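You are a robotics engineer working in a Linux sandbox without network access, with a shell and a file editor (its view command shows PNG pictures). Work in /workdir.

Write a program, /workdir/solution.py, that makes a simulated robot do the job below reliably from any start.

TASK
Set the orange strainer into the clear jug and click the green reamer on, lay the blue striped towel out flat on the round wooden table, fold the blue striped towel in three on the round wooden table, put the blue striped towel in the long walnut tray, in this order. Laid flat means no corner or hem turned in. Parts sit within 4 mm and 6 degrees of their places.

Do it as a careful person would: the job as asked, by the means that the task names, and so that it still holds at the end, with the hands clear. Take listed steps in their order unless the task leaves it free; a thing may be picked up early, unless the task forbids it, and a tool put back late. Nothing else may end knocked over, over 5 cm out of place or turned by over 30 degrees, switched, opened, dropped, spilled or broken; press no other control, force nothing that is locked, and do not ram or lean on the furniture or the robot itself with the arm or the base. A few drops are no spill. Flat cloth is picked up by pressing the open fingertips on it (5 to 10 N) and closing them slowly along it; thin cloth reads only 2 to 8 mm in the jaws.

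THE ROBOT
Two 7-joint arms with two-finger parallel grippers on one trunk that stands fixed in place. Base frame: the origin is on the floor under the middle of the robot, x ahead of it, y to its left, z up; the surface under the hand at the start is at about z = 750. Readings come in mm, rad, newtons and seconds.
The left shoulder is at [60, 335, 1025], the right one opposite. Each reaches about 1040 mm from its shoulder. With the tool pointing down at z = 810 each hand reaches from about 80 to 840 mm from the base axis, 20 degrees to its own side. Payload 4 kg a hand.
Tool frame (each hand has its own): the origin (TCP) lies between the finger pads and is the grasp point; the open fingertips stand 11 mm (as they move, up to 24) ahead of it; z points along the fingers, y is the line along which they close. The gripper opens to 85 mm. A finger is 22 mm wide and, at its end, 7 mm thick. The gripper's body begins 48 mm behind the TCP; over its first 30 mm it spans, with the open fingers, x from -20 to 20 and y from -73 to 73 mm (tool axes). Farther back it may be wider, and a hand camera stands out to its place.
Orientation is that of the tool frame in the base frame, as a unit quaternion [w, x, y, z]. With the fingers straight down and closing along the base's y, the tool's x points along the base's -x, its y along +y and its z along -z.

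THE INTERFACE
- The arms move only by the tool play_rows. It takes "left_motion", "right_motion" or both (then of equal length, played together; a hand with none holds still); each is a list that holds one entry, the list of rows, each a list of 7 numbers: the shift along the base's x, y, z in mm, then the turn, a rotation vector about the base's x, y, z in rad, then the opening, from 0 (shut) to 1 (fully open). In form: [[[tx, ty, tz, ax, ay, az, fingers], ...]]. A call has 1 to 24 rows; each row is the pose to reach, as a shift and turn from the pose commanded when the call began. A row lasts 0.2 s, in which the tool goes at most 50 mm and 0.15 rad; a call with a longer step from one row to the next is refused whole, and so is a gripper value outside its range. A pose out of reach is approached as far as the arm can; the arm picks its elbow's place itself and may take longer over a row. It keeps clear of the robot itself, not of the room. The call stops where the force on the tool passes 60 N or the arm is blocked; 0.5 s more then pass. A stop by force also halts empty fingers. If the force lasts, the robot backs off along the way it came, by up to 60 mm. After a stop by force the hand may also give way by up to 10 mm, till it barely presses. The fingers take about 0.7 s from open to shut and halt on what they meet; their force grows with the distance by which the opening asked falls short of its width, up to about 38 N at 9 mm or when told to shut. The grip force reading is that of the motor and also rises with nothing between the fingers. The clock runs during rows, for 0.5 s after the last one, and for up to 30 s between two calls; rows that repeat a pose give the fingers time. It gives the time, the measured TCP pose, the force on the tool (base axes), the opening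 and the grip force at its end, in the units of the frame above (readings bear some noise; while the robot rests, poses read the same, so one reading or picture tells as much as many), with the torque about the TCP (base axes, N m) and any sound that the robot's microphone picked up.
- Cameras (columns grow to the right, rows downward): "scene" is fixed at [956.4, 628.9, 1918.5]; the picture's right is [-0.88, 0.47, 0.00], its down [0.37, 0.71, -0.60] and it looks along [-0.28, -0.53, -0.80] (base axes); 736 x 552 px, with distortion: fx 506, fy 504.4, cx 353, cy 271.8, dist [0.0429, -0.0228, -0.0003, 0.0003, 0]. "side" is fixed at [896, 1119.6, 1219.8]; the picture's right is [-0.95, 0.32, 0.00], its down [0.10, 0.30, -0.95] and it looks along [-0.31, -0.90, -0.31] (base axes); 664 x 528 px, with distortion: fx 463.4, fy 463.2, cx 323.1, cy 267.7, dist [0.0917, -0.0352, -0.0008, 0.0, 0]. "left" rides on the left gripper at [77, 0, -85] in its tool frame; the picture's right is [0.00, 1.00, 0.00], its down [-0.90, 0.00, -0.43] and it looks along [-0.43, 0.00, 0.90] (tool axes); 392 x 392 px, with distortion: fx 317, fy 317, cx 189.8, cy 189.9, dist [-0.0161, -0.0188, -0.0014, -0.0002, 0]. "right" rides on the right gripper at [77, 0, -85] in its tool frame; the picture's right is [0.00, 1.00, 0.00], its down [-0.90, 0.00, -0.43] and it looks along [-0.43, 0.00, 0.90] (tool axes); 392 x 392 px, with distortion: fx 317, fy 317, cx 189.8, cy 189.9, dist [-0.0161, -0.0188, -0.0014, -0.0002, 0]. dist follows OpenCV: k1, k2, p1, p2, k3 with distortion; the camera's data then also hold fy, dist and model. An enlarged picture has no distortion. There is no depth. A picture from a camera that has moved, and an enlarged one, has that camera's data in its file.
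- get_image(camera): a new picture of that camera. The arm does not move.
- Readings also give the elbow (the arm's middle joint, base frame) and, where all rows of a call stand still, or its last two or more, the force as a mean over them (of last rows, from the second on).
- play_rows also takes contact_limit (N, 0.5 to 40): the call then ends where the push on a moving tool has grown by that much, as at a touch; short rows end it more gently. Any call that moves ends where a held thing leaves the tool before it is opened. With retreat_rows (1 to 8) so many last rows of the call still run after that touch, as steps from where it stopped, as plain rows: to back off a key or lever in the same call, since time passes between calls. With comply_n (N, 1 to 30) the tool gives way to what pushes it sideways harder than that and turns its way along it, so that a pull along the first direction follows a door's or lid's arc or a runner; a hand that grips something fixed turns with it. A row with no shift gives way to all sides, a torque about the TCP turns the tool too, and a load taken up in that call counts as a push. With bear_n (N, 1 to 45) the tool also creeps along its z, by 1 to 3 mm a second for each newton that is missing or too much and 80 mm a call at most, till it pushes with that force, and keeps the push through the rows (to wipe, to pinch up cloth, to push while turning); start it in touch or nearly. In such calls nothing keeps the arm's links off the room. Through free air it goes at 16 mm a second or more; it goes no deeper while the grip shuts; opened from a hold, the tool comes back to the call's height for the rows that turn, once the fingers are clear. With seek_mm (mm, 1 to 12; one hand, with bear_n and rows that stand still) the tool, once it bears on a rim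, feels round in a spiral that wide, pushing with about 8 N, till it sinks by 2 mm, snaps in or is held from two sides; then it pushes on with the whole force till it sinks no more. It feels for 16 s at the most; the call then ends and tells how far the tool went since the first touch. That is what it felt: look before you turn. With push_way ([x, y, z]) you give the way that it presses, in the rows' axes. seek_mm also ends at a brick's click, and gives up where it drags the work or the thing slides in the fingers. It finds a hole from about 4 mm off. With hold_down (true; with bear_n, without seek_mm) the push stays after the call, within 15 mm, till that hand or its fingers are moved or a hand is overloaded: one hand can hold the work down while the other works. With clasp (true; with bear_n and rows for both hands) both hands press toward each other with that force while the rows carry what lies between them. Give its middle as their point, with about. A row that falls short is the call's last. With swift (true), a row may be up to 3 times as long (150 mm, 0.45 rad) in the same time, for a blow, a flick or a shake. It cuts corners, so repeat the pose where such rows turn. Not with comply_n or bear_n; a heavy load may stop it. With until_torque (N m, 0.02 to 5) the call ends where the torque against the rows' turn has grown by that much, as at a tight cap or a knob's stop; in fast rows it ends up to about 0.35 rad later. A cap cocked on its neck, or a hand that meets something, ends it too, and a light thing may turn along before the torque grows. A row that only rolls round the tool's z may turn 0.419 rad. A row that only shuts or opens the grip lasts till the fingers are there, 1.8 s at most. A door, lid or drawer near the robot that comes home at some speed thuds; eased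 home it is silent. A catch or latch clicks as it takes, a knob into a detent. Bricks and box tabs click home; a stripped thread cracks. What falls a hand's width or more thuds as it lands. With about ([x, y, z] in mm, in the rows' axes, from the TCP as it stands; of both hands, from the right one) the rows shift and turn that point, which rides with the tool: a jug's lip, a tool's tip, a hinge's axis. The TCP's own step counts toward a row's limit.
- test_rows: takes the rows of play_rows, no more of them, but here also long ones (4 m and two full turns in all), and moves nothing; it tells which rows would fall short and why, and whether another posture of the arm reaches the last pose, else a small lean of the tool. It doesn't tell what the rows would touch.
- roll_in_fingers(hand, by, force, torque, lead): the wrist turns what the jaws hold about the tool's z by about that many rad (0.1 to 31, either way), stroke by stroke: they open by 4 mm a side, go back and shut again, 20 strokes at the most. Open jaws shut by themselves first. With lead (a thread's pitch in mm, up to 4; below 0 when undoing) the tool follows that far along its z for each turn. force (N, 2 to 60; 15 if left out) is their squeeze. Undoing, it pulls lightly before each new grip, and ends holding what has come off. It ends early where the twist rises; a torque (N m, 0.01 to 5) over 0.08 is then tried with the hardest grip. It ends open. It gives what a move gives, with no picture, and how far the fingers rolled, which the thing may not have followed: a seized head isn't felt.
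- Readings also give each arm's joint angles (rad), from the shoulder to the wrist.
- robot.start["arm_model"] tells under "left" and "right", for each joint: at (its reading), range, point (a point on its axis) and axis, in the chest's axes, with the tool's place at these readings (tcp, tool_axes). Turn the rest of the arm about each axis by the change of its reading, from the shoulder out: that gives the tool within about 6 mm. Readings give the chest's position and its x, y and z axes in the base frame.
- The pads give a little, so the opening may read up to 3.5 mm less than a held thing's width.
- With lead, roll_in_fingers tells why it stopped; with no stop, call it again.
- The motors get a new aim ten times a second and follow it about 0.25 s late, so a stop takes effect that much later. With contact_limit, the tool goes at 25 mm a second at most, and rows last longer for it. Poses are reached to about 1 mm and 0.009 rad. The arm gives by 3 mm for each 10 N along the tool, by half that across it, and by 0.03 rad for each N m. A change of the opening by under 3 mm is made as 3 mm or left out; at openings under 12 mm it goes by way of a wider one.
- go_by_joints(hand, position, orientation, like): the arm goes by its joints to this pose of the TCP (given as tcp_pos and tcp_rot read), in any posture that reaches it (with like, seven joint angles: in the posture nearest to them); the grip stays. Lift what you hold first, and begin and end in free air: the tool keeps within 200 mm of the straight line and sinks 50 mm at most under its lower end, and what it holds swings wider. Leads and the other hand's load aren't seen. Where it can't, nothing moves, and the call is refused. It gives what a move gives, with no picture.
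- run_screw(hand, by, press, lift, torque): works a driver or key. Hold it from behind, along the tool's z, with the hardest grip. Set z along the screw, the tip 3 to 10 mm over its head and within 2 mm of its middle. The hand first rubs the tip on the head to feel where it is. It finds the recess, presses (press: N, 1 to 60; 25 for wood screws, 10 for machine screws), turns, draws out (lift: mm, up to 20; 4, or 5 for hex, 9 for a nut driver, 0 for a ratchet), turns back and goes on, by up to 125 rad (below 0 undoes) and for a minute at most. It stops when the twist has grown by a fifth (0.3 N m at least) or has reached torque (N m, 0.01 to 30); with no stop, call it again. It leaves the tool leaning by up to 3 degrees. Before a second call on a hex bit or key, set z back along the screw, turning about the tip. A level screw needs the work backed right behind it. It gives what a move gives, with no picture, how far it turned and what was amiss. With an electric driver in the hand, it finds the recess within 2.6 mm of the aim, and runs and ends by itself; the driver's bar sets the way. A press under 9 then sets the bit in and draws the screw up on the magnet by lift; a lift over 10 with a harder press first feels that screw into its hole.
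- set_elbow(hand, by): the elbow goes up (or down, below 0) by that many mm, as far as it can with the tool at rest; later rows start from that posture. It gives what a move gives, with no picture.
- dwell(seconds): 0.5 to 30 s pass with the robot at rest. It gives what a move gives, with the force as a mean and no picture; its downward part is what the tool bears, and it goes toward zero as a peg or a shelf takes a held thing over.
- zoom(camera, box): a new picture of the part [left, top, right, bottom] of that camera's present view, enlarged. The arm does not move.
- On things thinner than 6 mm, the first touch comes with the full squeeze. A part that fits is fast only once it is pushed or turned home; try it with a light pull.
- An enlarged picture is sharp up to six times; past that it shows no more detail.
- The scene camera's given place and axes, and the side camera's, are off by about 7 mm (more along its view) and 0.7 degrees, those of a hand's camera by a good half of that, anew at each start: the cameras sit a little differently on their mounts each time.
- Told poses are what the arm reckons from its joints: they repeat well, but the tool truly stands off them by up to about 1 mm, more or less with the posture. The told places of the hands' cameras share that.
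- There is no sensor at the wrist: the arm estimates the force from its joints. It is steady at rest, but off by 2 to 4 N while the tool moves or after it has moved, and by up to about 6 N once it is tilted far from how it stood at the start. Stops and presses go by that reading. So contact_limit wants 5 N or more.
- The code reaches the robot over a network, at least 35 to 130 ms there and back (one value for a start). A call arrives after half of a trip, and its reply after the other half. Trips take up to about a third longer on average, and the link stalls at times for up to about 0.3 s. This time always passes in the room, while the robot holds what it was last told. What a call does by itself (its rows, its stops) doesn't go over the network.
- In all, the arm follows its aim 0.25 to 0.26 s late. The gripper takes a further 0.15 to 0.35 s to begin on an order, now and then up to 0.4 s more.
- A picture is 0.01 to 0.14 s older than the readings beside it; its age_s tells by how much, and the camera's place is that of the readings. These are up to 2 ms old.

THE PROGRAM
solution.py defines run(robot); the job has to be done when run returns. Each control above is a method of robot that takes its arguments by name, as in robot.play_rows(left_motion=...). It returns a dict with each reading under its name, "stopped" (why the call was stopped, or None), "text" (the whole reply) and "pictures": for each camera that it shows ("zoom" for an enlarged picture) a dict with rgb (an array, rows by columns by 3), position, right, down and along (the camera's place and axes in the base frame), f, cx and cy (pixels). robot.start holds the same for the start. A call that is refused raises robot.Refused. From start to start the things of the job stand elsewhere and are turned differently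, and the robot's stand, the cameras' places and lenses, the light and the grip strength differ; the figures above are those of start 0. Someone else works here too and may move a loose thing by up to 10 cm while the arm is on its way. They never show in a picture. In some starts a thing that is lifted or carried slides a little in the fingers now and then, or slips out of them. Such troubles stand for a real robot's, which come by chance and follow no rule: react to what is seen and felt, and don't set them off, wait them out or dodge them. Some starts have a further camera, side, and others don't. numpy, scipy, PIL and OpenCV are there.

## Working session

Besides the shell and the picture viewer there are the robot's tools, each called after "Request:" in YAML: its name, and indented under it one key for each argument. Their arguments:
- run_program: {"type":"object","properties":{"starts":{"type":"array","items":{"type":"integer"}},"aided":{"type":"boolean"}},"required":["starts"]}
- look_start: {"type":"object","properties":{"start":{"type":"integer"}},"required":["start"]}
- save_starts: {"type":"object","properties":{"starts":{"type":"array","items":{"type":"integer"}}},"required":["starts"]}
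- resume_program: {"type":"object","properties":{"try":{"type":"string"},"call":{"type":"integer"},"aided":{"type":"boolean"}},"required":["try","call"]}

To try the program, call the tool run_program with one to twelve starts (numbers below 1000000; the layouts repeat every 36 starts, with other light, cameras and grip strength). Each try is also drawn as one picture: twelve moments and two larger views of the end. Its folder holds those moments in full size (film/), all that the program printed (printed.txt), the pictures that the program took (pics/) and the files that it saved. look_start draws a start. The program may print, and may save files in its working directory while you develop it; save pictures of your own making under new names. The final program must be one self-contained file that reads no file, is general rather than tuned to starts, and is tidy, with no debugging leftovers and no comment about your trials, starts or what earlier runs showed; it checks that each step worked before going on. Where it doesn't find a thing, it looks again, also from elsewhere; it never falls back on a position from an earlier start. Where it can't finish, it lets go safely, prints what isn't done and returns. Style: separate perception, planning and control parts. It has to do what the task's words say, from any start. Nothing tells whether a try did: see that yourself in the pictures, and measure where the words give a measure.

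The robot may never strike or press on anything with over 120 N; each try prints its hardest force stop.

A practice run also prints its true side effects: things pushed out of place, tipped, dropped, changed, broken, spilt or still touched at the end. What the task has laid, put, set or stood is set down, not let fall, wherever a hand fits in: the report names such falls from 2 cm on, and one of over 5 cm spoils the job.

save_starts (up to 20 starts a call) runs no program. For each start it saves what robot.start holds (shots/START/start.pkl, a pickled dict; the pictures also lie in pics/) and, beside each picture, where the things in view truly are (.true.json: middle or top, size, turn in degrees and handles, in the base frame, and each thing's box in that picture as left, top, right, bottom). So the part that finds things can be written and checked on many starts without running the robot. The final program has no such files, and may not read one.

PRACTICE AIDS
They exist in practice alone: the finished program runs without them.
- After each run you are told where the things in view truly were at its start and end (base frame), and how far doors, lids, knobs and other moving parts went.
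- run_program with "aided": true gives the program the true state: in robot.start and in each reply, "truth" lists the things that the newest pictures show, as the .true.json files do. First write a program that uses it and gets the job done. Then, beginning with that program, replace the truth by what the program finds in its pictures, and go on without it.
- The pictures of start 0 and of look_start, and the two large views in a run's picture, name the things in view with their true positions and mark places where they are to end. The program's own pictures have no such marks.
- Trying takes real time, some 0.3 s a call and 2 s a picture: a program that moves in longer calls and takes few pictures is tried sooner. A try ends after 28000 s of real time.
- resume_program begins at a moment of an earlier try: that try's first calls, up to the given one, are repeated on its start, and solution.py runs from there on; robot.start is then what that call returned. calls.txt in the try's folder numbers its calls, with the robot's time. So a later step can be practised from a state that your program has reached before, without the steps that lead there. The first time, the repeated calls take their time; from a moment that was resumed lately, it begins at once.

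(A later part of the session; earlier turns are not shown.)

```bash
cd /workdir && cat src/54_towel.py
```

```text
PINCH_OPENING, PINCH_FORCE, PINCH_INSET = 46.0, 7.0, 20.0
HEM_BITE, HEM_BITE_INSET = 36.0, 14.0
GATHERED_OPENING, RELEASE_OPENING = 13.0, 62.0
DIAGONAL = float(np.hypot(TOWEL_LENGTH, TOWEL_WIDTH))
DIAGONAL_ANGLE = float(np.degrees(np.arctan2(TOWEL_LENGTH, TOWEL_WIDTH)))  # from a short hem
HEM_SPAN = TOWEL_WIDTH - 2 * PINCH_INSET
HANGING_LENGTH = TOWEL_LENGTH - PINCH_INSET - PINCH_OPENING / 2  # of the cloth below fingers that hold a short hem
HEM_RELEASE_HEIGHT, HEM_LEAN, PULL = 9.0, 50.0, 48.0
TOWEL_STEPS = ["lay the towel out flat", "fold the towel in three", "put the towel in the tray"]
STRIP_OPENING, STRIP_INSET, STRIP_STAGES = 70.0, 33.0, (46.0, 22.0)


class TowelWork:
    """Flattens, folds and stows the towel."""

    def __init__(self, place):
        self.place, self.arms, self.planner = place, place.arms, place.planner
        self.lane = choose_lane(place.table_centre, self.planner.obstacles.values())
        self.expected, self.let_go_at = self.lane.at(200), None
        self.to_diagonal = {}  # for each hand, the angle from its heading to the diagonal from the corner it holds
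        self.done, self.was_flat, self.near_misses = 0, False, 0
        self.vain_lays, self.pull_way, self.loosened = 0, 0, False

    # ---------------------------------------------------------------- looking

    def shape_in(self, views, target):
        return TowelShape(views, target, self.planner.surface(target) + 2, self.planner.obstacles["press tray"])

    def observe(self):
        """The towel's shape from two slants, so that no glare hides a hem."""
        target, back = self.expected, at_height(self.lane.axis, 0)
        for distance in (560, 640, 640):
            views = [self.place.look("right", target - back * shift, distance, self.lane.angle, slant)
                     for shift, slant in ((0, 0), (60, 16))]
            shape = self.shape_in(views, target)
            if not shape.cut.any():
                break
            target = at_height((shape.centre + shape.outline[shape.cut].mean(axis=0)) / 2, TABLE_Z)
        return shape

    def observe_near(self, hand, target):
        """The part of the towel round a target, seen by one hand while the other holds on."""
        views = [self.place.look(hand, target, 300, self.planner.bearing(hand, target), slant) for slant in (-6, 14)]
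        return self.shape_in(views, target)

    # ---------------------------------------------------------------- gripping and letting go

    def pinch(self, grips, stages=(GATHERED_OPENING,)):
        """Presses the open fingertips on the cloth, shuts them by stages and lifts the cloth a little."""
        self.place.travel({hand: altered(grip, (0, 0, 28)) for hand, grip in grips.items()})
        self.arms.press_down(grips, PINCH_FORCE)
        for opening in stages:
            self.arms.set_opening(grips, opening)
            excess = {hand: self.arms.force(hand)[2] - PINCH_FORCE * (opening != stages[-1]) for hand in grips}
            self.arms.move({hand: altered(self.arms.pose[hand], (0, 0, 0.5 * GIVE * excess[hand])) for hand in grips})
        self.arms.set_opening(grips, 0.0)
        self.arms.shift(grips, (0, 0, 25), SLOW)
        if not all(self.arms.holds(hand) for hand in grips):
            raise StepFailed("a pinch missed the cloth")

    def let_go(self, hands, height=6.0):
        """Lowers what the hands hold to just over the table, opens them and draws them back off it."""
        z = max(self.planner.surface(self.arms.pose[hand]) for hand in hands) + height
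        low = {hand: fingertips_at(self.arms.pose[hand], z) for hand in hands}
        self.arms.move(low, SLOW)
        opened = {hand: altered(pose, opening=RELEASE_OPENING) for hand, pose in low.items()}
        raised = {hand: max(pose, fingertips_at(pose, z), key=lambda p: p[HEIGHT]) for hand, pose in opened.items()}
        self.arms.move(raised, rest=4)
        self.arms.move({hand: altered(pose, 25 * UP - 35 * tool_axes(pose)[:, 2]) for hand, pose in raised.items()}, 20)
        self.let_go_at = np.mean([pose[:2] for pose in low.values()], axis=0)

    def pinch_corner(self, hand, corner, best=None):
        """Pinches a corner across its short hem, of the two ways round rather that nearer to the heading `best`.

        With none given, it is the way that lets the wrist hold the diagonal toward the other hand.
        """
        across = near_axis(corner.heading(0), 15)
        best = corner.heading(90) + 90 * SIDE[hand] if best is None else best
        grip = self.place.choose(hand, self.planner.presses(
            hand, corner.place + PINCH_INSET * np.sqrt(2) * corner.inward, PINCH_OPENING,
            lambda yaw: across(yaw) + 2.0 * (np.abs(wrap(yaw - best)) > 90)))
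        self.pinch({hand: grip})
        self.to_diagonal[hand] = corner.heading(DIAGONAL_ANGLE) - grip[YAW]

    def hem_grips(self, hem):
        """Pinches at the two ends of a hem that close across it, the left hand's at the end more to the left."""
        along = unit(hem.right - hem.left)
        ends = [(hem.left, along, hem.inward_left), (hem.right, -along, hem.inward_right)]
        ends.sort(key=lambda end: -end[0] @ left_of(self.lane.axis))
        choices = {}
        for hand, (corner, along, inward) in zip(HANDS, ends):
            across = near_axis(angle_of(left_of(unit(inward + 0.25 * along))), 25)
            choices[hand] = self.planner.presses(
                hand, corner + PINCH_INSET * (along + inward), PINCH_OPENING,
                lambda yaw: across(yaw) + (hand == "left") * (direction(yaw) @ along < 0))
        return self.planner.best_pair(choices)

    def held_line(self):
        return (self.arms.pose["left"] - self.arms.pose["right"])[:2]

    def carry_between(self, stations, span, across, step=CARRY, to_line=None, lean=None):
        """Carries the cloth between both hands through stations, with the line between them turned to `across`.

        The fingers' faces come to lie along that line, or at the angles `to_line`, and may end with a given lean.
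        """
        start, line = (self.arms.pose["left"] + self.arms.pose["right"])[PLACE] / 2, self.held_line()
        turn = wrap(across - angle_of(line))
        middles = [start + (stations[0] - start) * share for share in (0.25, 0.5, 0.75)] + list(stations)
        shares = [0.25, 0.5, 0.75] + [1.0] * len(stations)
        halves = [direction(angle_of(line) + share * turn) * (norm(line) + share * (span - norm(line))) / 2
                  for share in shares]
        waypoints = {}
        for hand in HANDS:
            pose, inward = self.arms.pose[hand], across + 180 * (hand == "left")
            miss = inward - pose[YAW] - turn
            yaw = pose[YAW] + turn + (wrap(miss - to_line[hand]) if to_line else wrap(miss, 180))
            yaw = self.within_roll(hand, yaw, stations[-1][:2] + SIDE[hand] * halves[-1])
            waypoints[hand] = [altered(pose, SIDE[hand] * half, place=middle, yaw=pose[YAW] + share * (yaw - pose[YAW]))
                               for middle, half, share in zip(middles, halves, shares)]
        if lean is not None:
            ends = self.planner.best_pair({hand: self.planner.leaning(waypoints[hand][-1], lean) for hand in HANDS})
            waypoints = {hand: waypoints[hand][:-1] + [ends[hand]] for hand in HANDS}
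        self.place.carry(waypoints, step, keep_end=lean is not None)

    def within_roll(self, hand, yaw, place):
        bearing = self.planner.bearing(hand, place)
        return float(np.clip(yaw, bearing - 115, bearing + 115))

    # ---------------------------------------------------------------- laying flat

    def loosen(self, hem):
        """Pulls a heap long by the middle of a hem. What look like its corners may be folds; those that trail are real."""
        end = self.lane.at(538 if hem.inward @ self.lane.axis < 0 else 0, -5, 25)
        if norm(end[:2] - hem.middle) < 150:
            raise NoWay("there is no room to pull the heap long")
        self.pinch({"right": self.place.choose("right", self.planner.presses(
            "right", hem.middle + HEM_BITE_INSET * hem.inward, HEM_BITE, near_axis(angle_of(hem.inward), 15)))})
        pose = self.arms.pose["right"]
        self.place.carry({"right": [altered(pose, place=0.6 * pose[PLACE] + 0.4 * end + 60 * UP),
                                    altered(pose, place=end)]}, 20)
        self.let_go(["right"])
        self.expected, self.loosened = self.lane.at(260), True

    def take_any_corner(self, shape):
        """Pinches the best of the corners that the right hand reaches; one that was just held comes last."""
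        def merit(corner):
            just_held = self.let_go_at is not None and norm(corner.place - self.let_go_at) < 120
            return norm(corner.place - shape.centre) + 60 * corner.hemmed - 300 * just_held

        for corner in sorted(shape.corners, key=merit, reverse=True):
            with suppress(NoWay):
                return self.pinch_corner("right", corner)
        raise StepFailed("no corner of the towel is in reach")

    def draw_out(self):
        """Hangs the towel from the right hand and drags it along the lane's diagonal; returns the way it trails."""
        top, *way = [self.lane.at(*station) for station in (
            (45, 140, DIAGONAL + 25), (120, 100, DIAGONAL - 50), (535, -125, 20))]
        pose, trail = self.arms.pose["right"], unit((top - way[-1])[:2])
        hanging = altered(pose, place=top, yaw=self.within_roll(
            "right", wrap(angle_of(trail) - self.to_diagonal["right"]), way[-1]))
        self.place.carry({"right": [altered(pose, place=(pose[PLACE] + top) / 2), hanging]})
        self.shake("right")
        self.place.carry({"right": [altered(hanging, place=station) for station in way]})
        return trail

    def shake(self, hand):
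        pose = self.arms.pose[hand]
        strokes = [altered(pose, (0, 0, rise)) for rise in (-60, -60, 10, 10, -60, -60, 10, 10, 0)]
        self.arms.move({hand: strokes}, step=100, swift=True, rest=3)

    def find_opposite_corner(self):
        """Draws the towel out, and anew if need be, till the corner opposite the held one trails open."""
        for attempt in range(3):
            trail, held = self.draw_out(), self.arms.pose["right"][:2]
            corner = self.observe_near("left", at_height(held + trail * 450, TABLE_Z)).farthest_from(held)
            if norm(corner.place - held) > 400 and (corner.hemmed or attempt == 2):
                return corner
            self.place.travel({"left": self.place.rest_pose("left")})
        raise StepFailed("the towel has not come open")

    def spread(self, most):
        """Draws the hands apart till the cloth between them is taut, and eases it again."""
        line = self.held_line()
        apart = unit(line) * max(most - norm(line), 1) / 2
        if self.arms.move({hand: altered(self.arms.pose[hand], SIDE[hand] * apart) for hand in HANDS},
                          step=5, contact_limit=5):
            return norm(self.held_line()) - 14
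        return norm(self.held_line()) - 4

    def lay_doubled(self):
        """Lays the towel down doubled along the held diagonal, so that its two other corners lie open."""
        across = self.lane.angle + 90
        self.carry_between([self.lane.at(335, -15, 310)], norm(self.held_line()) - 5, across, to_line=self.to_diagonal)
        span = self.spread(490)
        self.carry_between([self.lane.at(325, -15, 270), self.lane.at(50, -15, 25)], span, across,
                           to_line=self.to_diagonal)

    def find_other_end(self, hand, held):
        """The free corner of the short hem that runs outward from a held corner of the doubled towel."""
        expected = held + 270 * direction(self.lane.angle + SIDE[hand] * (90 - DIAGONAL_ANGLE))
        for corner in sorted(self.observe_near(hand, at_height(expected, TABLE_Z)).corners,
                             key=lambda corner: norm(corner.place - expected)):
            if 215 < norm(held - corner.place) < 320 and abs(wrap(corner.heading(0) - angle_of(held - corner.place))) < 25:
                return corner
        raise StepFailed("the other end of the short hem was not found")

    def open_from_heap(self, shape):
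        """Goes from one corner to the opposite one, then to both ends of a short hem, and lays the towel out."""
        self.take_any_corner(shape)
        corner = self.find_opposite_corner()
        self.pinch_corner("left", corner)
        self.lay_doubled()
        free = "right" if corner.hem_side > 0 else "left"  # the other hand's short hem has come to lie on top
        self.let_go([free])
        self.pinch_corner(free, self.find_other_end(free, self.arms.pose[OTHER[free]][:2]), self.lane.angle)
        self.lay_outward()

    def lay_hem(self, stations, way):
        span = np.clip(norm(self.held_line()), HEM_SPAN - 8, HEM_SPAN + 15)
        self.carry_between([self.lane.at(along, 0, height) for along, height in stations], span, self.lane.angle + 90,
                           lean=way * HEM_LEAN * self.lane.axis)
        self.let_go(HANDS, HEM_RELEASE_HEIGHT)
        self.pull_way = -way

    def lay_outward(self):
        """Hangs the towel from the held short hem over the lane's near end and lays it away from the robot."""
        hang, end = HANGING_LENGTH, HANGING_LENGTH + 42
        self.lay_hem([(20, hang + 45), (-20, hang + 25), (50, hang - 25), (260, 175), (end - 40, 50), (end, 38)], 1)

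    def lay_inward(self):
        """Hangs the towel from the held short hem over the lane's far end and lays it toward the robot."""
        hang = HANGING_LENGTH
        far = next(along for along in range(500, 0, -10) if all(self.planner.reaches(
            hand, self.lane.at(along, SIDE[hand] * HEM_SPAN / 2, hang + 25)) for hand in HANDS))
        end = np.clip(far - hang - 55, 5, 20)
        self.lay_hem([(far - 60, hang + 45), (far, hang + 25), (far - 70, hang - 25), (far - 280, 175),
                      (end + 40, 50), (end, 38)], -1)

    def pull_straight(self, outline, way):
        """Slides the towel under both hands by one short hem, which pulls out the ridges at the other."""
        axis, (length, width) = direction(outline.angle), outline.size
        spots = {hand: outline.centre + way * (length / 2 - 24) * axis + SIDE[hand] * (width / 2 - 25) * left_of(axis)
                 for hand in HANDS}
        ahead = max(way, 0) * PULL * axis  # the hands lean as the farther end of their stroke demands
        poses = self.planner.best_pair({hand: self.planner.presses(hand, spots[hand] + ahead, 20.0) for hand in HANDS})
        presses = {hand: altered(pose, -ahead) for hand, pose in poses.items()}
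        self.place.travel({hand: altered(pose, (0, 0, 40)) for hand, pose in presses.items()})
        self.arms.press_down(presses, 5)
        self.arms.shift(HANDS, way * PULL * axis, 8)
        self.arms.shift(HANDS, (0, 0, 40), 20)

    def choose_hem(self, shape, trailing):
        """The best short hem that both hands can pinch, with those pinches; the one last held comes last.

        It has to lie open, unless it is the `trailing` end of a heap that was just pulled long.
        """
        def just_held(hem):
            return self.let_go_at is not None and norm(hem.middle - self.let_go_at) < 150

        def merit(hem):
            return min(hem.length, TOWEL_WIDTH - 10) + 40 * hem.square_ends - 200 * just_held(hem) + 0.02 * hem.middle[0]

        least_square_ends = 0 if shape.area > 0.8 * TOWEL_AREA else 2
        for hem in sorted(shape.hems(), key=merit, reverse=True):
            lies_open = hem.length > TOWEL_WIDTH - 35 and hem.square_ends >= least_square_ends
            if lies_open or trailing and not just_held(hem):
                with suppress(NoWay):
                    return hem, self.hem_grips(hem)
        return None, None

    def take_hem(self, grips):
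        """Pinches both ends of a hem and draws out the pleats between them."""
        self.pinch(grips)
        if norm(self.held_line()) < HEM_SPAN - 30:
            self.arms.shift(HANDS, (0, 0, 40), 20)
            if self.spread(HEM_SPAN - 10) < HEM_SPAN - 50:
                raise StepFailed("what the hands hold is not one whole hem")

    def flatten_once(self, shape):
        """Does the next thing that opens the towel."""
        way, loosened, self.pull_way, self.loosened = self.pull_way, self.loosened, 0, False
        nearly_flat = shape.area > 0.87 * TOWEL_AREA
        self.vain_lays *= not nearly_flat
        if nearly_flat and way:
            with suppress(NoWay):
                return self.pull_straight(shape.rectangle(), way)
        hem, grips = self.choose_hem(shape, loosened) if self.vain_lays < 2 else (None, None)
        if hem:
            self.vain_lays += 1
            self.take_hem(grips)
            return self.lay_outward() if hem.inward @ self.lane.axis < 0 else self.lay_inward()
        self.vain_lays = 0
        if max(shape.rectangle().size) < 300:
            for hem in shape.hems():
                with suppress(NoWay):
                    return self.loosen(hem)
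        self.vain_lays = 1
        return self.open_from_heap(shape)

    # ---------------------------------------------------------------- folding and stowing

    def fold(self, outline):
        """Lifts the towel across its far third's crease and lays that crease on the near hem, in a zigzag."""
        axis, (length, width) = direction(outline.angle), outline.size
        crease = outline.centre + (length / 2 - THIRD) * axis
        self.pinch(self.planner.best_pair({
            hand: self.planner.presses(hand, crease + SIDE[hand] * (width / 2 - PINCH_INSET) * left_of(axis),
                                       PINCH_OPENING, near_axis(outline.angle + 90, 20)) for hand in HANDS}))
        arc = [(60, 80), (150, 110), (230, 70), (2 * THIRD - 23, 28)]
        self.carry_between([at_height(crease - back * axis, TABLE_Z + rise) for back, rise in arc],
                           norm(self.held_line()), outline.angle + 90, step=20)
        self.let_go(HANDS, 12.0)
        self.expected = at_height(outline.centre - THIRD * axis, TABLE_Z)

    def stow(self, outline):
        """Hangs the folded towel from its left end and draws it in over the tray's near wall, which combs the layers."""
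        end = left_of(direction(outline.angle))
        spot = outline.centre + (outline.size[1] / 2 - STRIP_INSET) * end
        self.pinch({"right": self.place.choose("right", self.planner.presses(
            "right", spot, STRIP_OPENING, lambda yaw: (wrap(yaw - outline.angle) / 8) ** 2))}, STRIP_STAGES)
        pose, hang = self.arms.pose["right"], TOWEL_WIDTH - STRIP_INSET - STRIP_OPENING / 2
        lifted = altered(pose, place=at_height(outline.centre + 30 * end, TABLE_Z + hang + 90))
        self.place.carry({"right": [altered(pose, (*(-30 * end), 110)), lifted]})
        tray = self.place.relocate_tray("walnut tray")
        axis, wall, last = direction(tray.angle), -tray.size[0] / 2, hang - TOWEL_WIDTH / 2 + 12
        stations = [(wall - 50, hang + 80), (wall - 50, hang + 10), (wall - 20, hang - 12), (wall + 50, hang - 55),
                    (wall + 165, hang - 140), (last - 25, 50), (last, 30)]
        way = [altered(pose, yaw=tray.angle - 90, place=at_height(tray.centre + along * axis, TABLE_Z + tray.wall + rise))
               for along, rise in stations]
        way[-1] = self.place.choose("right", self.planner.leaning(way[-1], HEM_LEAN * axis))
        self.expected = at_height(tray.centre, TABLE_Z)
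        self.place.carry({"right": way}, 24, keep_end=True)
        self.let_go(["right"], 10.0)

    # ---------------------------------------------------------------- recovering

    def put_down_what_is_held(self):
        """Takes empty hands away and lays whatever is still held on the lane."""
        for hand in HANDS:
            if not self.arms.holds(hand):
                self.arms.set_opening([hand], max(RELEASE_OPENING, self.arms.pose[hand][OPENING]))
                self.place.withdraw(hand)
        holding = [hand for hand in HANDS if self.arms.holds(hand)]
        if not holding:
            return
        if max(self.arms.pose[hand][HEIGHT] for hand in holding) > TABLE_Z + 60:
            half = min(norm(self.held_line()), 240) / 2 if len(holding) == 2 else 0
            self.place.carry({hand: [altered(self.arms.pose[hand], place=self.lane.at(along, SIDE[hand] * half, height))
                                     for along, height in ((40, 520), (330, 30))] for hand in holding})
        self.let_go(holding)

    # ---------------------------------------------------------------- the steps

    def lies_free(self, shape):
        """Whether the towel lies along the lane, wholly on the table and clear of all things."""
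        return (norm(shape.outline - self.place.table_centre).max() < TABLE_RADIUS
                and abs(wrap(shape.rectangle().angle - self.lane.angle, 180)) < 20
                and all(block.gap_in_plan(shape.outline).min() > 0 for block in self.planner.obstacles.values()))

    def next_step(self):
        """Looks at the towel and does what is next; tells whether it was already stowed."""
        shape = self.observe()
        self.expected = self.lane.at(200)
        if self.done and is_folded(shape):
            if self.done == 2 and self.place.relocate_tray("walnut tray").gap_in_plan(shape.outline).max() < 0:
                self.done = 3
                return True
            if self.lies_free(shape):
                self.done = 2
                self.stow(shape.rectangle())
                return False
        self.near_misses += is_nearly_flat(shape)
        if (is_flat(shape) or self.near_misses > 12 and is_nearly_flat(shape)) and self.lies_free(shape):
            self.done, self.was_flat = 1, is_flat(shape)
            self.fold(shape.rectangle())
        else:
            self.done = 0
            self.flatten_once(shape)
        return False

    def finish(self):
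        """Does the three steps; returns those that are not done."""
        repeat_till_done(self.next_step, self.put_down_what_is_held, 30)
        return ["make sure that no corner was turned in"] * (self.done and not self.was_flat) + TOWEL_STEPS[self.done:]


def run(robot):
    place = Workplace(robot)
    try:
        place.survey()
    except StepFailed as failure:
        print(f"Nothing is done: {failure}.")
        return
    undone = PressWork(place).finish() + TowelWork(place).finish()
    for hand in HANDS:
        with suppress(StepFailed):
            place.withdraw(hand)
    print("Not done: " + "; ".join(undone) + "." if undone else "All steps are done.")
```

```bash
cd /workdir && cat src/52_press.py src/22_towel.py
```

```text
PARTS = (JUG, STRAINER, REAMER)
BASE_OF = {STRAINER: JUG, REAMER: STRAINER}
GRIP_HEIGHT = {STRAINER: 5.0, REAMER: 8.5}  # of the lowest fingertip over a part's foot
GRASP_OPENING = {STRAINER: FULL_OPENING, REAMER: 54.0}
CLICK_FORCE = 34.0
PRESS_STEPS = ["set the strainer into the jug", "click the reamer on"]


class PressWork:
    """Assembles the citrus press with the right hand."""

    def __init__(self, place):
        self.place, self.arms, self.planner = place, place.arms, place.planner
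        self.feet = {}
        self.held, self.held_tilt = None, 0.0

    # ---------------------------------------------------------------- looking

    def tray_middle(self):
        middle = self.planner.obstacles["press tray"].centre
        return at_height(middle, self.planner.surface(middle))

    def calibrate(self):
        """Works out how the hand's camera is mounted, from the parts as seen from several sides and distances."""
        target = self.tray_middle()
        bearing = self.planner.bearing("right", target)
        for nearest in (290, 330, 370):
            views = [self.place.look("right", target + 30 * UP, nearest + farther, bearing + turn, slant)
                     for farther, turn, slant in ((170, 0, 0), (0, -55, 0), (0, 55, 0), (0, 0, 12), (-30, 0, 0))]
            sightings = []
            for part in PARTS:
                found = [self.find_standing(part, view, target, 150) for view in views]
                seen = {number: foot + SEEN_AT[part] * UP for number, (foot, score) in enumerate(found)
                        if score > part.least_score}
                if len(seen) >= 3 and np.ptp(list(seen.values()), axis=0).max() < 20:
                    sightings.append(seen)
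            if len(sightings) >= 2:
                error, misfit = fit_mount(views, sightings)
                if misfit < 2.5:
                    self.arms.mount_error["right"] = error
                    for view in views:
                        self.note_parts(view.remounted(error), target, 150)
                    return
        raise StepFailed("the parts of the press were not seen well enough")

    def seat_of(self, part):
        base = BASE_OF[part]
        return self.feet[base] + (base.height - SINK[part]) * UP

    def is_on(self, part):
        return part in self.feet and bool(self.feet[part][2] > TABLE_Z + 30)

    def note(self, part, foot):
        self.feet[part] = foot
        self.planner.obstacles[part.name] = Block.cylinder(foot, part.radius, foot[2] + part.height)

    def find_standing(self, part, view, around, reach, rise=0.0):
        """A part whose foot is at a height over the tray or the table, and its score."""
        foot, score = part.find(view, at_height(around, self.planner.surface(around) + rise), reach)
        if foot[2] != self.planner.surface(foot) + rise:
            foot, score = part.find(view, at_height(foot, self.planner.surface(foot) + rise), 10)
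        return foot, score

    def note_parts(self, view, around, reach):
        """Notes where the view shows the parts, on their own or assembled; returns those that it shows."""
        found = {part: self.find_standing(part, view, around, reach) for part in PARTS if part is not self.held}
        if STRAINER in found:
            rise = JUG.height - SINK[STRAINER]
            foot, score = self.find_standing(STRAINER, view, around, reach, rise)
            if score > max(found[STRAINER][1], STRAINER.least_score):
                found[STRAINER], found[JUG] = (foot, score), (foot - rise * UP, 1.0)
                if REAMER in found:
                    seat = foot + (STRAINER.height - SINK[REAMER]) * UP
                    foot, score = REAMER.find(view, seat, 10)
                    if norm(foot - seat) < 20:
                        found[REAMER] = (foot, score)
        seen = [part for part, (_, score) in found.items() if score > part.least_score]
        for part in seen:
            self.note(part, found[part][0])
        return seen

    def locate(self, part):
        """The foot of a part, as seen from close above it; follows a part that has been moved."""
        sights, misses = ((170, 0, 0), (260, 35, 10), (340, -35, 16), (460, 0, 0), (460, 0, 24)), 0
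        for _ in range(8):
            known = self.feet.get(part, self.tray_middle())
            distance, turn, slant = sights[misses]
            view = self.place.look("right", known + part.height * UP, distance,
                                   self.planner.bearing("right", known) + turn, slant)
            if part not in self.note_parts(view, known, 0.7 * distance):
                misses += 1
            elif misses > 1 or norm(self.feet[part] - known) > 12:
                misses = 0
            else:
                return self.feet[part]
            if misses == len(sights):
                break
        raise StepFailed(f"the {part.name} was not found upright")

    # ---------------------------------------------------------------- handling

    @contextmanager
    def touching(self, *parts):
        """Lets the planner bring the hand to parts that it otherwise keeps clear of."""
        blocks = {part.name: self.planner.obstacles.pop(part.name)
                  for part in parts if part.name in self.planner.obstacles}
        try:
            yield
        finally:
            self.planner.obstacles.update(blocks)

    def holding_poses(self, part, foot, opening):
        """All poses in which the hand could hold an upright part with its foot at a place."""
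        poses = self.planner.level_poses("right", foot, opening, 40)
        tilt = np.radians(norm(poses[:, LEAN]))
        poses[:, HEIGHT] += GRIP_HEIGHT[part] + 11 * np.sin(tilt) + 8 * np.cos(tilt)
        poses[:, PLACE] += (8 + FINGERTIP - fingertip_reach(2 * part.radius)) * tool_axes(poses)[..., 2]
        return poses

    def lift(self, rise):
        self.arms.shift(["right"], (0, 0, rise), SLOW)
        self.arms.adopt_reading("right")

    def take(self, part):
        """Grips a part in a way that also serves at its seat, and lifts it over the height of that seat."""
        foot, seat = self.feet[part], self.seat_of(part)
        with self.touching(part):
            poses = self.holding_poses(part, foot, GRASP_OPENING[part])
            at_seat = penalty(self.planner.reach_margin("right", self.holding_poses(part, seat + 30 * UP, 0)), 25)
            turn = (poses[:, YAW] - self.planner.bearing("right", foot)) / 90
            grasp = self.place.choose("right", (poses, at_seat + turn ** 2))
            above = altered(grasp, (0, 0, max(seat[2] - foot[2], 0) + SINK[part] + 20))
            self.place.travel({"right": above}, height=0.0)
        self.arms.move({"right": altered(grasp, (0, 0, part.height + 10))}, SLOW)
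        again, score = part.find(self.arms.view("right"), foot, 10)
        if score < 0.7 * part.least_score or norm(again - foot) > 6:
            raise StepFailed(f"the {part.name} is no longer where it was seen")
        if self.arms.lower_to_touch("right", grasp, 7) > grasp[HEIGHT] + 3:
            raise StepFailed(f"the fingers met something beside the {part.name}")
        self.arms.set_opening(["right"], 0.0)
        if abs(self.arms.width("right") - 2 * part.radius) > 5:
            raise StepFailed(f"the hand missed the {part.name}")
        self.held, self.held_tilt = part, grasp[LEAN] @ direction(grasp[YAW])
        del self.planner.obstacles[part.name]
        self.arms.move({"right": altered(above, opening=0.0)}, 20)

    def pose_holding_at(self, foot):
        """The best pose that has the held part upright with its foot at a place, and room to open the fingers."""
        poses = self.holding_poses(self.held, foot, self.release_opening())
        poses = poses[np.abs(np.sum(poses[:, LEAN] * direction(poses[:, YAW]), axis=1) - self.held_tilt) < 0.5]
        turn = (poses[:, YAW] - self.arms.pose["right"][YAW]) / 60
        return altered(self.place.choose("right", (poses, turn ** 2)), opening=0.0)

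    def release_opening(self):
        return 2 * self.held.radius + 11

    def release(self, foot):
        self.arms.set_opening(["right"], self.release_opening())
        self.note(self.held, foot)
        self.held = None
        self.lift(55)

    def set_on_base(self):
        """Lowers the held part into its base, and feels round for the opening if it comes to bear on the rim."""
        part = self.held
        self.locate(BASE_OF[part])
        if part is REAMER and not self.is_on(STRAINER):
            raise StepFailed("the strainer is no longer in the jug")
        with self.touching(JUG, BASE_OF[part]):
            seated = self.pose_holding_at(self.seat_of(part))
            above = altered(seated, (0, 0, SINK[part] + 14))
            self.place.carry({"right": [altered(above, (0, 0, 12)), above]}, 20, keep_end=True)
        excess = self.arms.lower_to_touch("right", altered(seated, (0, 0, -10)), 6) - seated[HEIGHT]
        if SINK[part] / 2 < excess < SINK[part] + 8:
            excess = self.arms.bear("right", 10, seek_mm=5) - seated[HEIGHT]
        if not -4 < excess <= SINK[part] / 2:
            self.lift(SINK[part] + 25)
            raise StepFailed(f"the {part.name} does not go into its place")

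    def put_back(self):
        """Stands a held part on a free spot of the tray, and takes the hand clear."""
        if self.held and self.arms.holds("right"):
            spots = self.tray_middle() + np.mgrid[-50:51:10, -50:51:10, 0:1].reshape(3, -1).T
            room = np.min([norm(spots[:, :2] - self.feet[part][:2]) for part in self.feet if part is not self.held],
                          axis=0)
            for spot in spots[np.argsort(np.abs(room - 95))]:
                with suppress(StepFailed):
                    pose = self.pose_holding_at(spot)
                    break
            else:
                raise StepFailed(f"there is no room to put the {self.held.name} down")
            self.place.travel({"right": altered(pose, (0, 0, 25))}, height=125.0, step=CARRY)
            self.arms.lower_to_touch("right", altered(pose, (0, 0, -10)), 6)
            self.release(spot)
        elif self.held:
            below = self.arms.pose["right"][:2]
            self.feet[self.held], self.held = at_height(below, self.planner.surface(below)), None
        self.arms.set_opening(["right"], min(self.arms.width("right") + 11, FULL_OPENING))
        self.lift(max(TABLE_Z + 130 - self.arms.pose["right"][HEIGHT], 1.0))

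    # ---------------------------------------------------------------- the steps

    def mount(self, part):
        if BASE_OF[part] not in self.feet:
            self.locate(BASE_OF[part])
            self.locate(part)
        self.take(part)
        self.set_on_base()
        if part is REAMER:  # the fingers have no room to open inside the strainer
            pose, rim = self.arms.pose["right"], self.feet[STRAINER][2] + STRAINER.height
            sunk = rim + 1 - lowest_fingertip(altered(pose, opening=2 * REAMER.radius))
            self.arms.shift(["right"], (0, 0, max(sunk, 0)), SLOW)
        self.release(self.seat_of(part))

    def press_reamer_down(self):
        """Presses on the reamer's tip with the shut fingers, which leave it free to find its own middle."""
        if norm(self.feet[REAMER] - self.seat_of(REAMER)) > 4:
            return self.mount(REAMER)
        with self.touching(REAMER):
            poses = self.planner.level_poses("right", self.feet[REAMER] + REAMER.height * UP, 0.0, 30)
            on_top = self.place.choose("right", (poses, ((poses[:, YAW] - self.arms.pose["right"][YAW]) / 60) ** 2))
            self.place.travel({"right": altered(on_top, (0, 0, 25))}, height=0.0)
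        if abs(self.arms.lower_to_touch("right", altered(on_top, (0, 0, -10)), 6) - on_top[HEIGHT]) < 10:
            self.arms.bear("right", CLICK_FORCE)
        self.lift(40)

    def next_step(self):
        """Looks at the press and does what is next; tells whether it was already complete."""
        if not self.feet:
            self.calibrate()
        self.locate(STRAINER)
        if not self.is_on(STRAINER):
            self.mount(STRAINER)
            return False
        self.locate(REAMER)
        if not self.is_on(REAMER):
            self.mount(REAMER)
        elif not self.arms.heard_click:
            self.press_reamer_down()
        else:
            return True
        return False

    def finish(self):
        """Does the two steps; returns those that are not done."""
        if repeat_till_done(self.next_step, self.put_back, 14):
            return []
        return PRESS_STEPS[self.is_on(STRAINER):]


# ---------------------------------------------------------------- the towel

def blueness(image):
    red, blue = blur(image[..., 0], 0.8), blur(image[..., 2], 0.8)
    return (blue - red) / (blue + red + 20)


def towel_mask(image, shown, on_wood, cell):
    """Cells with towel in one top view: its blue stripes, and what is pale on the wood right beside them."""
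    tone = blueness(image)
    blue = (tone > 0.17) & (image[..., 2] > 60) & shown
    blue = cv2.morphologyEx(blue.astype(np.uint8), cv2.MORPH_OPEN, np.ones((3, 3), np.uint8)) > 0
    away = distance_to(blue) * cell
    between = distance_to(away > 12) * cell > 12
    stripes, around = between & (away > 3), shown & (away > 20) & (away < 60)
    if stripes.sum() * cell ** 2 < 200 or not around.any():
        return np.zeros_like(blue)
    white, wood = np.median(tone[stripes]), np.percentile(tone[around], 35)
    bright = image.mean(axis=2) > 0.5 * np.median(image[stripes])
    pale = (tone > (white + wood) / 2) & bright & (away < 14) & on_wood
    return blue | between | pale


@dataclass
class Corner:
    """A convex corner of the towel's outline; its short hem is to the left of `inward` if `hem_side` is 1."""
    place: np.ndarray
    inward: np.ndarray
    hem_side: int
    hemmed: bool
    turning: float
    index: int

    def heading(self, from_hem):
        """The direction at an angle from the short hem, counted over the cloth."""
        return float(angle_of(self.inward)) + self.hem_side * (45 - from_hem)


@dataclass
class Hem:
    """A stretch of the outline that runs across the stripes; seen from inside, `left` is its left end."""
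    left: np.ndarray
    right: np.ndarray
    inward_left: np.ndarray
    inward_right: np.ndarray
    length: float
    square_ends: int

    @property
    def middle(self):
        return (self.left + self.right) / 2

    @property
    def inward(self):
        return unit(self.inward_left + self.inward_right)


class TowelShape:
    """The towel as it lies, from the outline that all given views agree on."""

    def __init__(self, views, centre, z, pale_tray):
        self.grid = Grid(np.asarray(centre, float), 450.0, 1.0, z)
        on_wood = pale_tray.gap_in_plan(self.grid.places()) > 5
        drawn = [self.grid.draw(view) for view in views]
        shown = np.any([seen for _, seen in drawn], axis=0)
        agreed = np.all([towel_mask(image, seen, on_wood, 1.0) | ~seen for image, seen in drawn], axis=0)
        mask = blur(agreed & shown, 1.5) > 0.5
        mask = largest_patch(distance_to(distance_to(mask) > 7) > 7)
        if mask.sum() < 4000:
            raise StepFailed("the towel is not in view")
        contour = max(cv2.findContours(mask.astype(np.uint8), cv2.RETR_EXTERNAL, cv2.CHAIN_APPROX_NONE)[0], key=len)
        self.mask = cv2.drawContours(np.zeros(mask.shape, np.uint8), [contour], 0, 1, -1) > 0
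        self.area = float(self.mask.sum())
        self.centre = self.grid.place(np.argwhere(self.mask).mean(axis=0))
        self.outline = even_outline(self.grid.place(contour[:, 0, ::-1]))
        self.cut = self.grid.sample(distance_to(~shown), self.outline) < 4
        inner = distance_to(~self.mask) > 5
        field = sum(gradient(blueness(image)) ** 2 * (seen & inner) for image, seen in drawn)
        self.stripes = blur(field.real, 9) + 1j * blur(field.imag, 9)
        before = self.outline - np.roll(self.outline, 18, axis=0)
        self.turning = wrap(angle_of(np.roll(before, -18, axis=0)) - angle_of(before))
        self.corners = self._find_corners()

    def stripe_angle(self, places):
        return np.degrees(np.angle(self.grid.sample(self.stripes, np.atleast_2d(places)))) / 2 + 90

    def _stretch(self, index, first, last):
        return self.outline[(index + np.arange(min(first, last), max(first, last) + 1)) % len(self.outline)]

    def _find_corners(self):
        peaks = (self.turning > 36) & np.all([self.turning >= np.roll(self.turning, k) for k in range(-14, 15)], axis=0)
        return [self._describe_corner(index) for index in np.flatnonzero(peaks) if not self.cut[index]]

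    def _describe_corner(self, index):
        place = self.outline[index]
        sides = [fit_line(self._stretch(index, 8 * sign, 45 * sign), place) for sign in (1, -1)]
        (p, u, rough_u), (q, v, rough_v) = sides
        spread = float((angle_of(v) - angle_of(u)) % 360)
        if 50 < spread < 130:
            crossing = p + u * np.linalg.solve(np.column_stack([u, -v]), q - p)[0]
            place = crossing if norm(crossing - place) < 8 else place
        inward = direction(angle_of(u) + spread / 2)
        stripes = wrap(self.stripe_angle(place + 30 * inward)[0] - angle_of(inward), 180)
        hemmed = abs(spread - 90) < 15 and abs(abs(stripes) - 45) < 15 and max(rough_u, rough_v) < 1.5
        return Corner(place, inward, 1 if stripes < 0 else -1, hemmed, float(self.turning[index]), int(index))

    def _hem_between(self, first, second):
        run, chord = (second.index - first.index) % len(self.outline), norm(second.place - first.place)
        if not 110 < chord < TOWEL_WIDTH + 30 or run > chord + 150:
            return None
        points = self._stretch(first.index, 10, run - 10)
        tangents = (points[20:] - points[:-20]) / 20
        crossing = self.stripe_angle(points[10:-10] + 14 * left_of(tangents)) - angle_of(tangents)
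        across = np.abs(wrap(crossing, 180)) > 62
        length = across.sum() + 40.0
        bulge = np.median(np.abs((points - first.place) @ left_of(second.place - first.place))) / chord
        if length < 0.7 * chord or bulge > 0.1 * chord or min(across[:10].mean(), across[-10:].mean()) < 0.5:
            return None
        return Hem(first.place, second.place, unit(left_of(tangents[0])), unit(left_of(tangents[-1])),
                   min(max(length, chord), run), int(first.hemmed) + int(second.hemmed))

    def hems(self):
        """The longest stretches from corner to corner that run across the stripes, but for pleats in them."""
        found, used = [], set()
        pairs = sorted(permutations(self.corners, 2), key=lambda pair: -norm(pair[0].place - pair[1].place))
        for first, second in pairs:
            hem = None if first.index in used or second.index in used else self._hem_between(first, second)
            if hem:
                found.append(hem)
                run = (second.index - first.index) % len(self.outline)
                used |= set((first.index + np.arange(run + 1)) % len(self.outline))
        return found

    def rectangle(self):
        """The smallest rectangle round the towel; its first side is the one along the stripes."""
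        centre, size, angle = cv2.minAreaRect(self.outline.astype(np.float32))
        stripes = np.degrees(np.angle(self.stripes[self.mask].sum())) / 2 + 90
        if abs(wrap(angle - stripes, 180)) > 45:
            size, angle = size[::-1], angle + 90
        return Block(np.array(centre), size, wrap(angle, 180), self.grid.z, 0.0)

    def farthest_from(self, place):
        """The outline's farthest point from a place, as a corner."""
        index = int(np.argmax(norm(self.outline - place[:2])))
        if self.cut[index]:
            raise StepFailed("the end of the towel is not in view")
        return self._describe_corner(index)


def four_sides(shape):
    """Lengths of the four straight sides that fit the outline best, those along the stripes first, and how far
    the outline stays inside of them at the worst."""
    box = shape.rectangle()
    local, lines = box.local(shape.outline), []
    for quarter in range(4):
        normal = direction(90.0 * quarter)
        depth, width = box.size[quarter % 2] / 2, box.size[1 - quarter % 2] / 2
        near = local[(local @ normal > depth - 45) & (np.abs(local @ left_of(normal)) < width - 30)]
        if len(near) < width:
            return np.zeros(4), np.inf
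        line = np.polyfit(near @ left_of(normal), near @ normal, 1)
        for _ in range(3):
            kept = near[near @ normal > np.polyval(line, near @ left_of(normal)) - 2]
            line = np.polyfit(kept @ left_of(normal), kept @ normal, 1)
        lines.append((normal - line[0] * left_of(normal), line[1]))
    corners = np.array([np.linalg.solve([a, b], [p, q]) for (a, p), (b, q) in zip(lines, lines[1:] + lines[:1])])
    sides = np.roll(corners, -1, axis=0) - corners
    border = (corners + np.linspace(0, 1, 60)[:, None, None] * sides).reshape(-1, 2)
    return norm(sides)[[0, 2, 1, 3]], cdist(border, local).min(axis=1).max()


def is_nearly_flat(shape, most_gap=24.0):
    sides, gap = four_sides(shape)
    return (not shape.cut.any() and gap < most_gap
            and min(sides[:2]) > TOWEL_LENGTH - 15 and min(sides[2:]) > TOWEL_WIDTH - 15)


def is_flat(shape):
    """Whether the outline is the whole rectangle; a corner that is turned in shows as a blunt one."""
    return is_nearly_flat(shape, 14.5) and sum(corner.turning > 54 for corner in shape.corners) >= 4


def is_folded(shape):
    length, width = shape.rectangle().size
    return (not shape.cut.any() and THIRD - 15 < length < THIRD + 32 and TOWEL_WIDTH - 28 < width < TOWEL_WIDTH + 32
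            and shape.area > 0.78 * length * width)


def even_outline(points):
    """A closed outline, smoothed, anticlockwise and with a point at every mm."""
    points = gaussian_filter1d(points, 1.5, axis=0, mode="wrap")
    if np.sum(left_of(points) * np.roll(points, -1, axis=0)) < 0:
        points = points[::-1]
    points = np.vstack([points, points[:1]])
    run = np.concatenate([[0], np.cumsum(norm(np.diff(points, axis=0)))])
    return np.stack([np.interp(np.arange(0, run[-1]), run, column) for column in points.T], axis=-1)


def fit_line(points, origin):
    """Middle, direction away from the origin, and roughness of a row of points."""
    middle = points.mean(axis=0)
    along = np.linalg.svd(points - middle, full_matrices=False)[2][0]
    along = along if along @ (middle - origin) > 0 else -along
    return middle, along, float(np.std((points - middle) @ left_of(along)))
```

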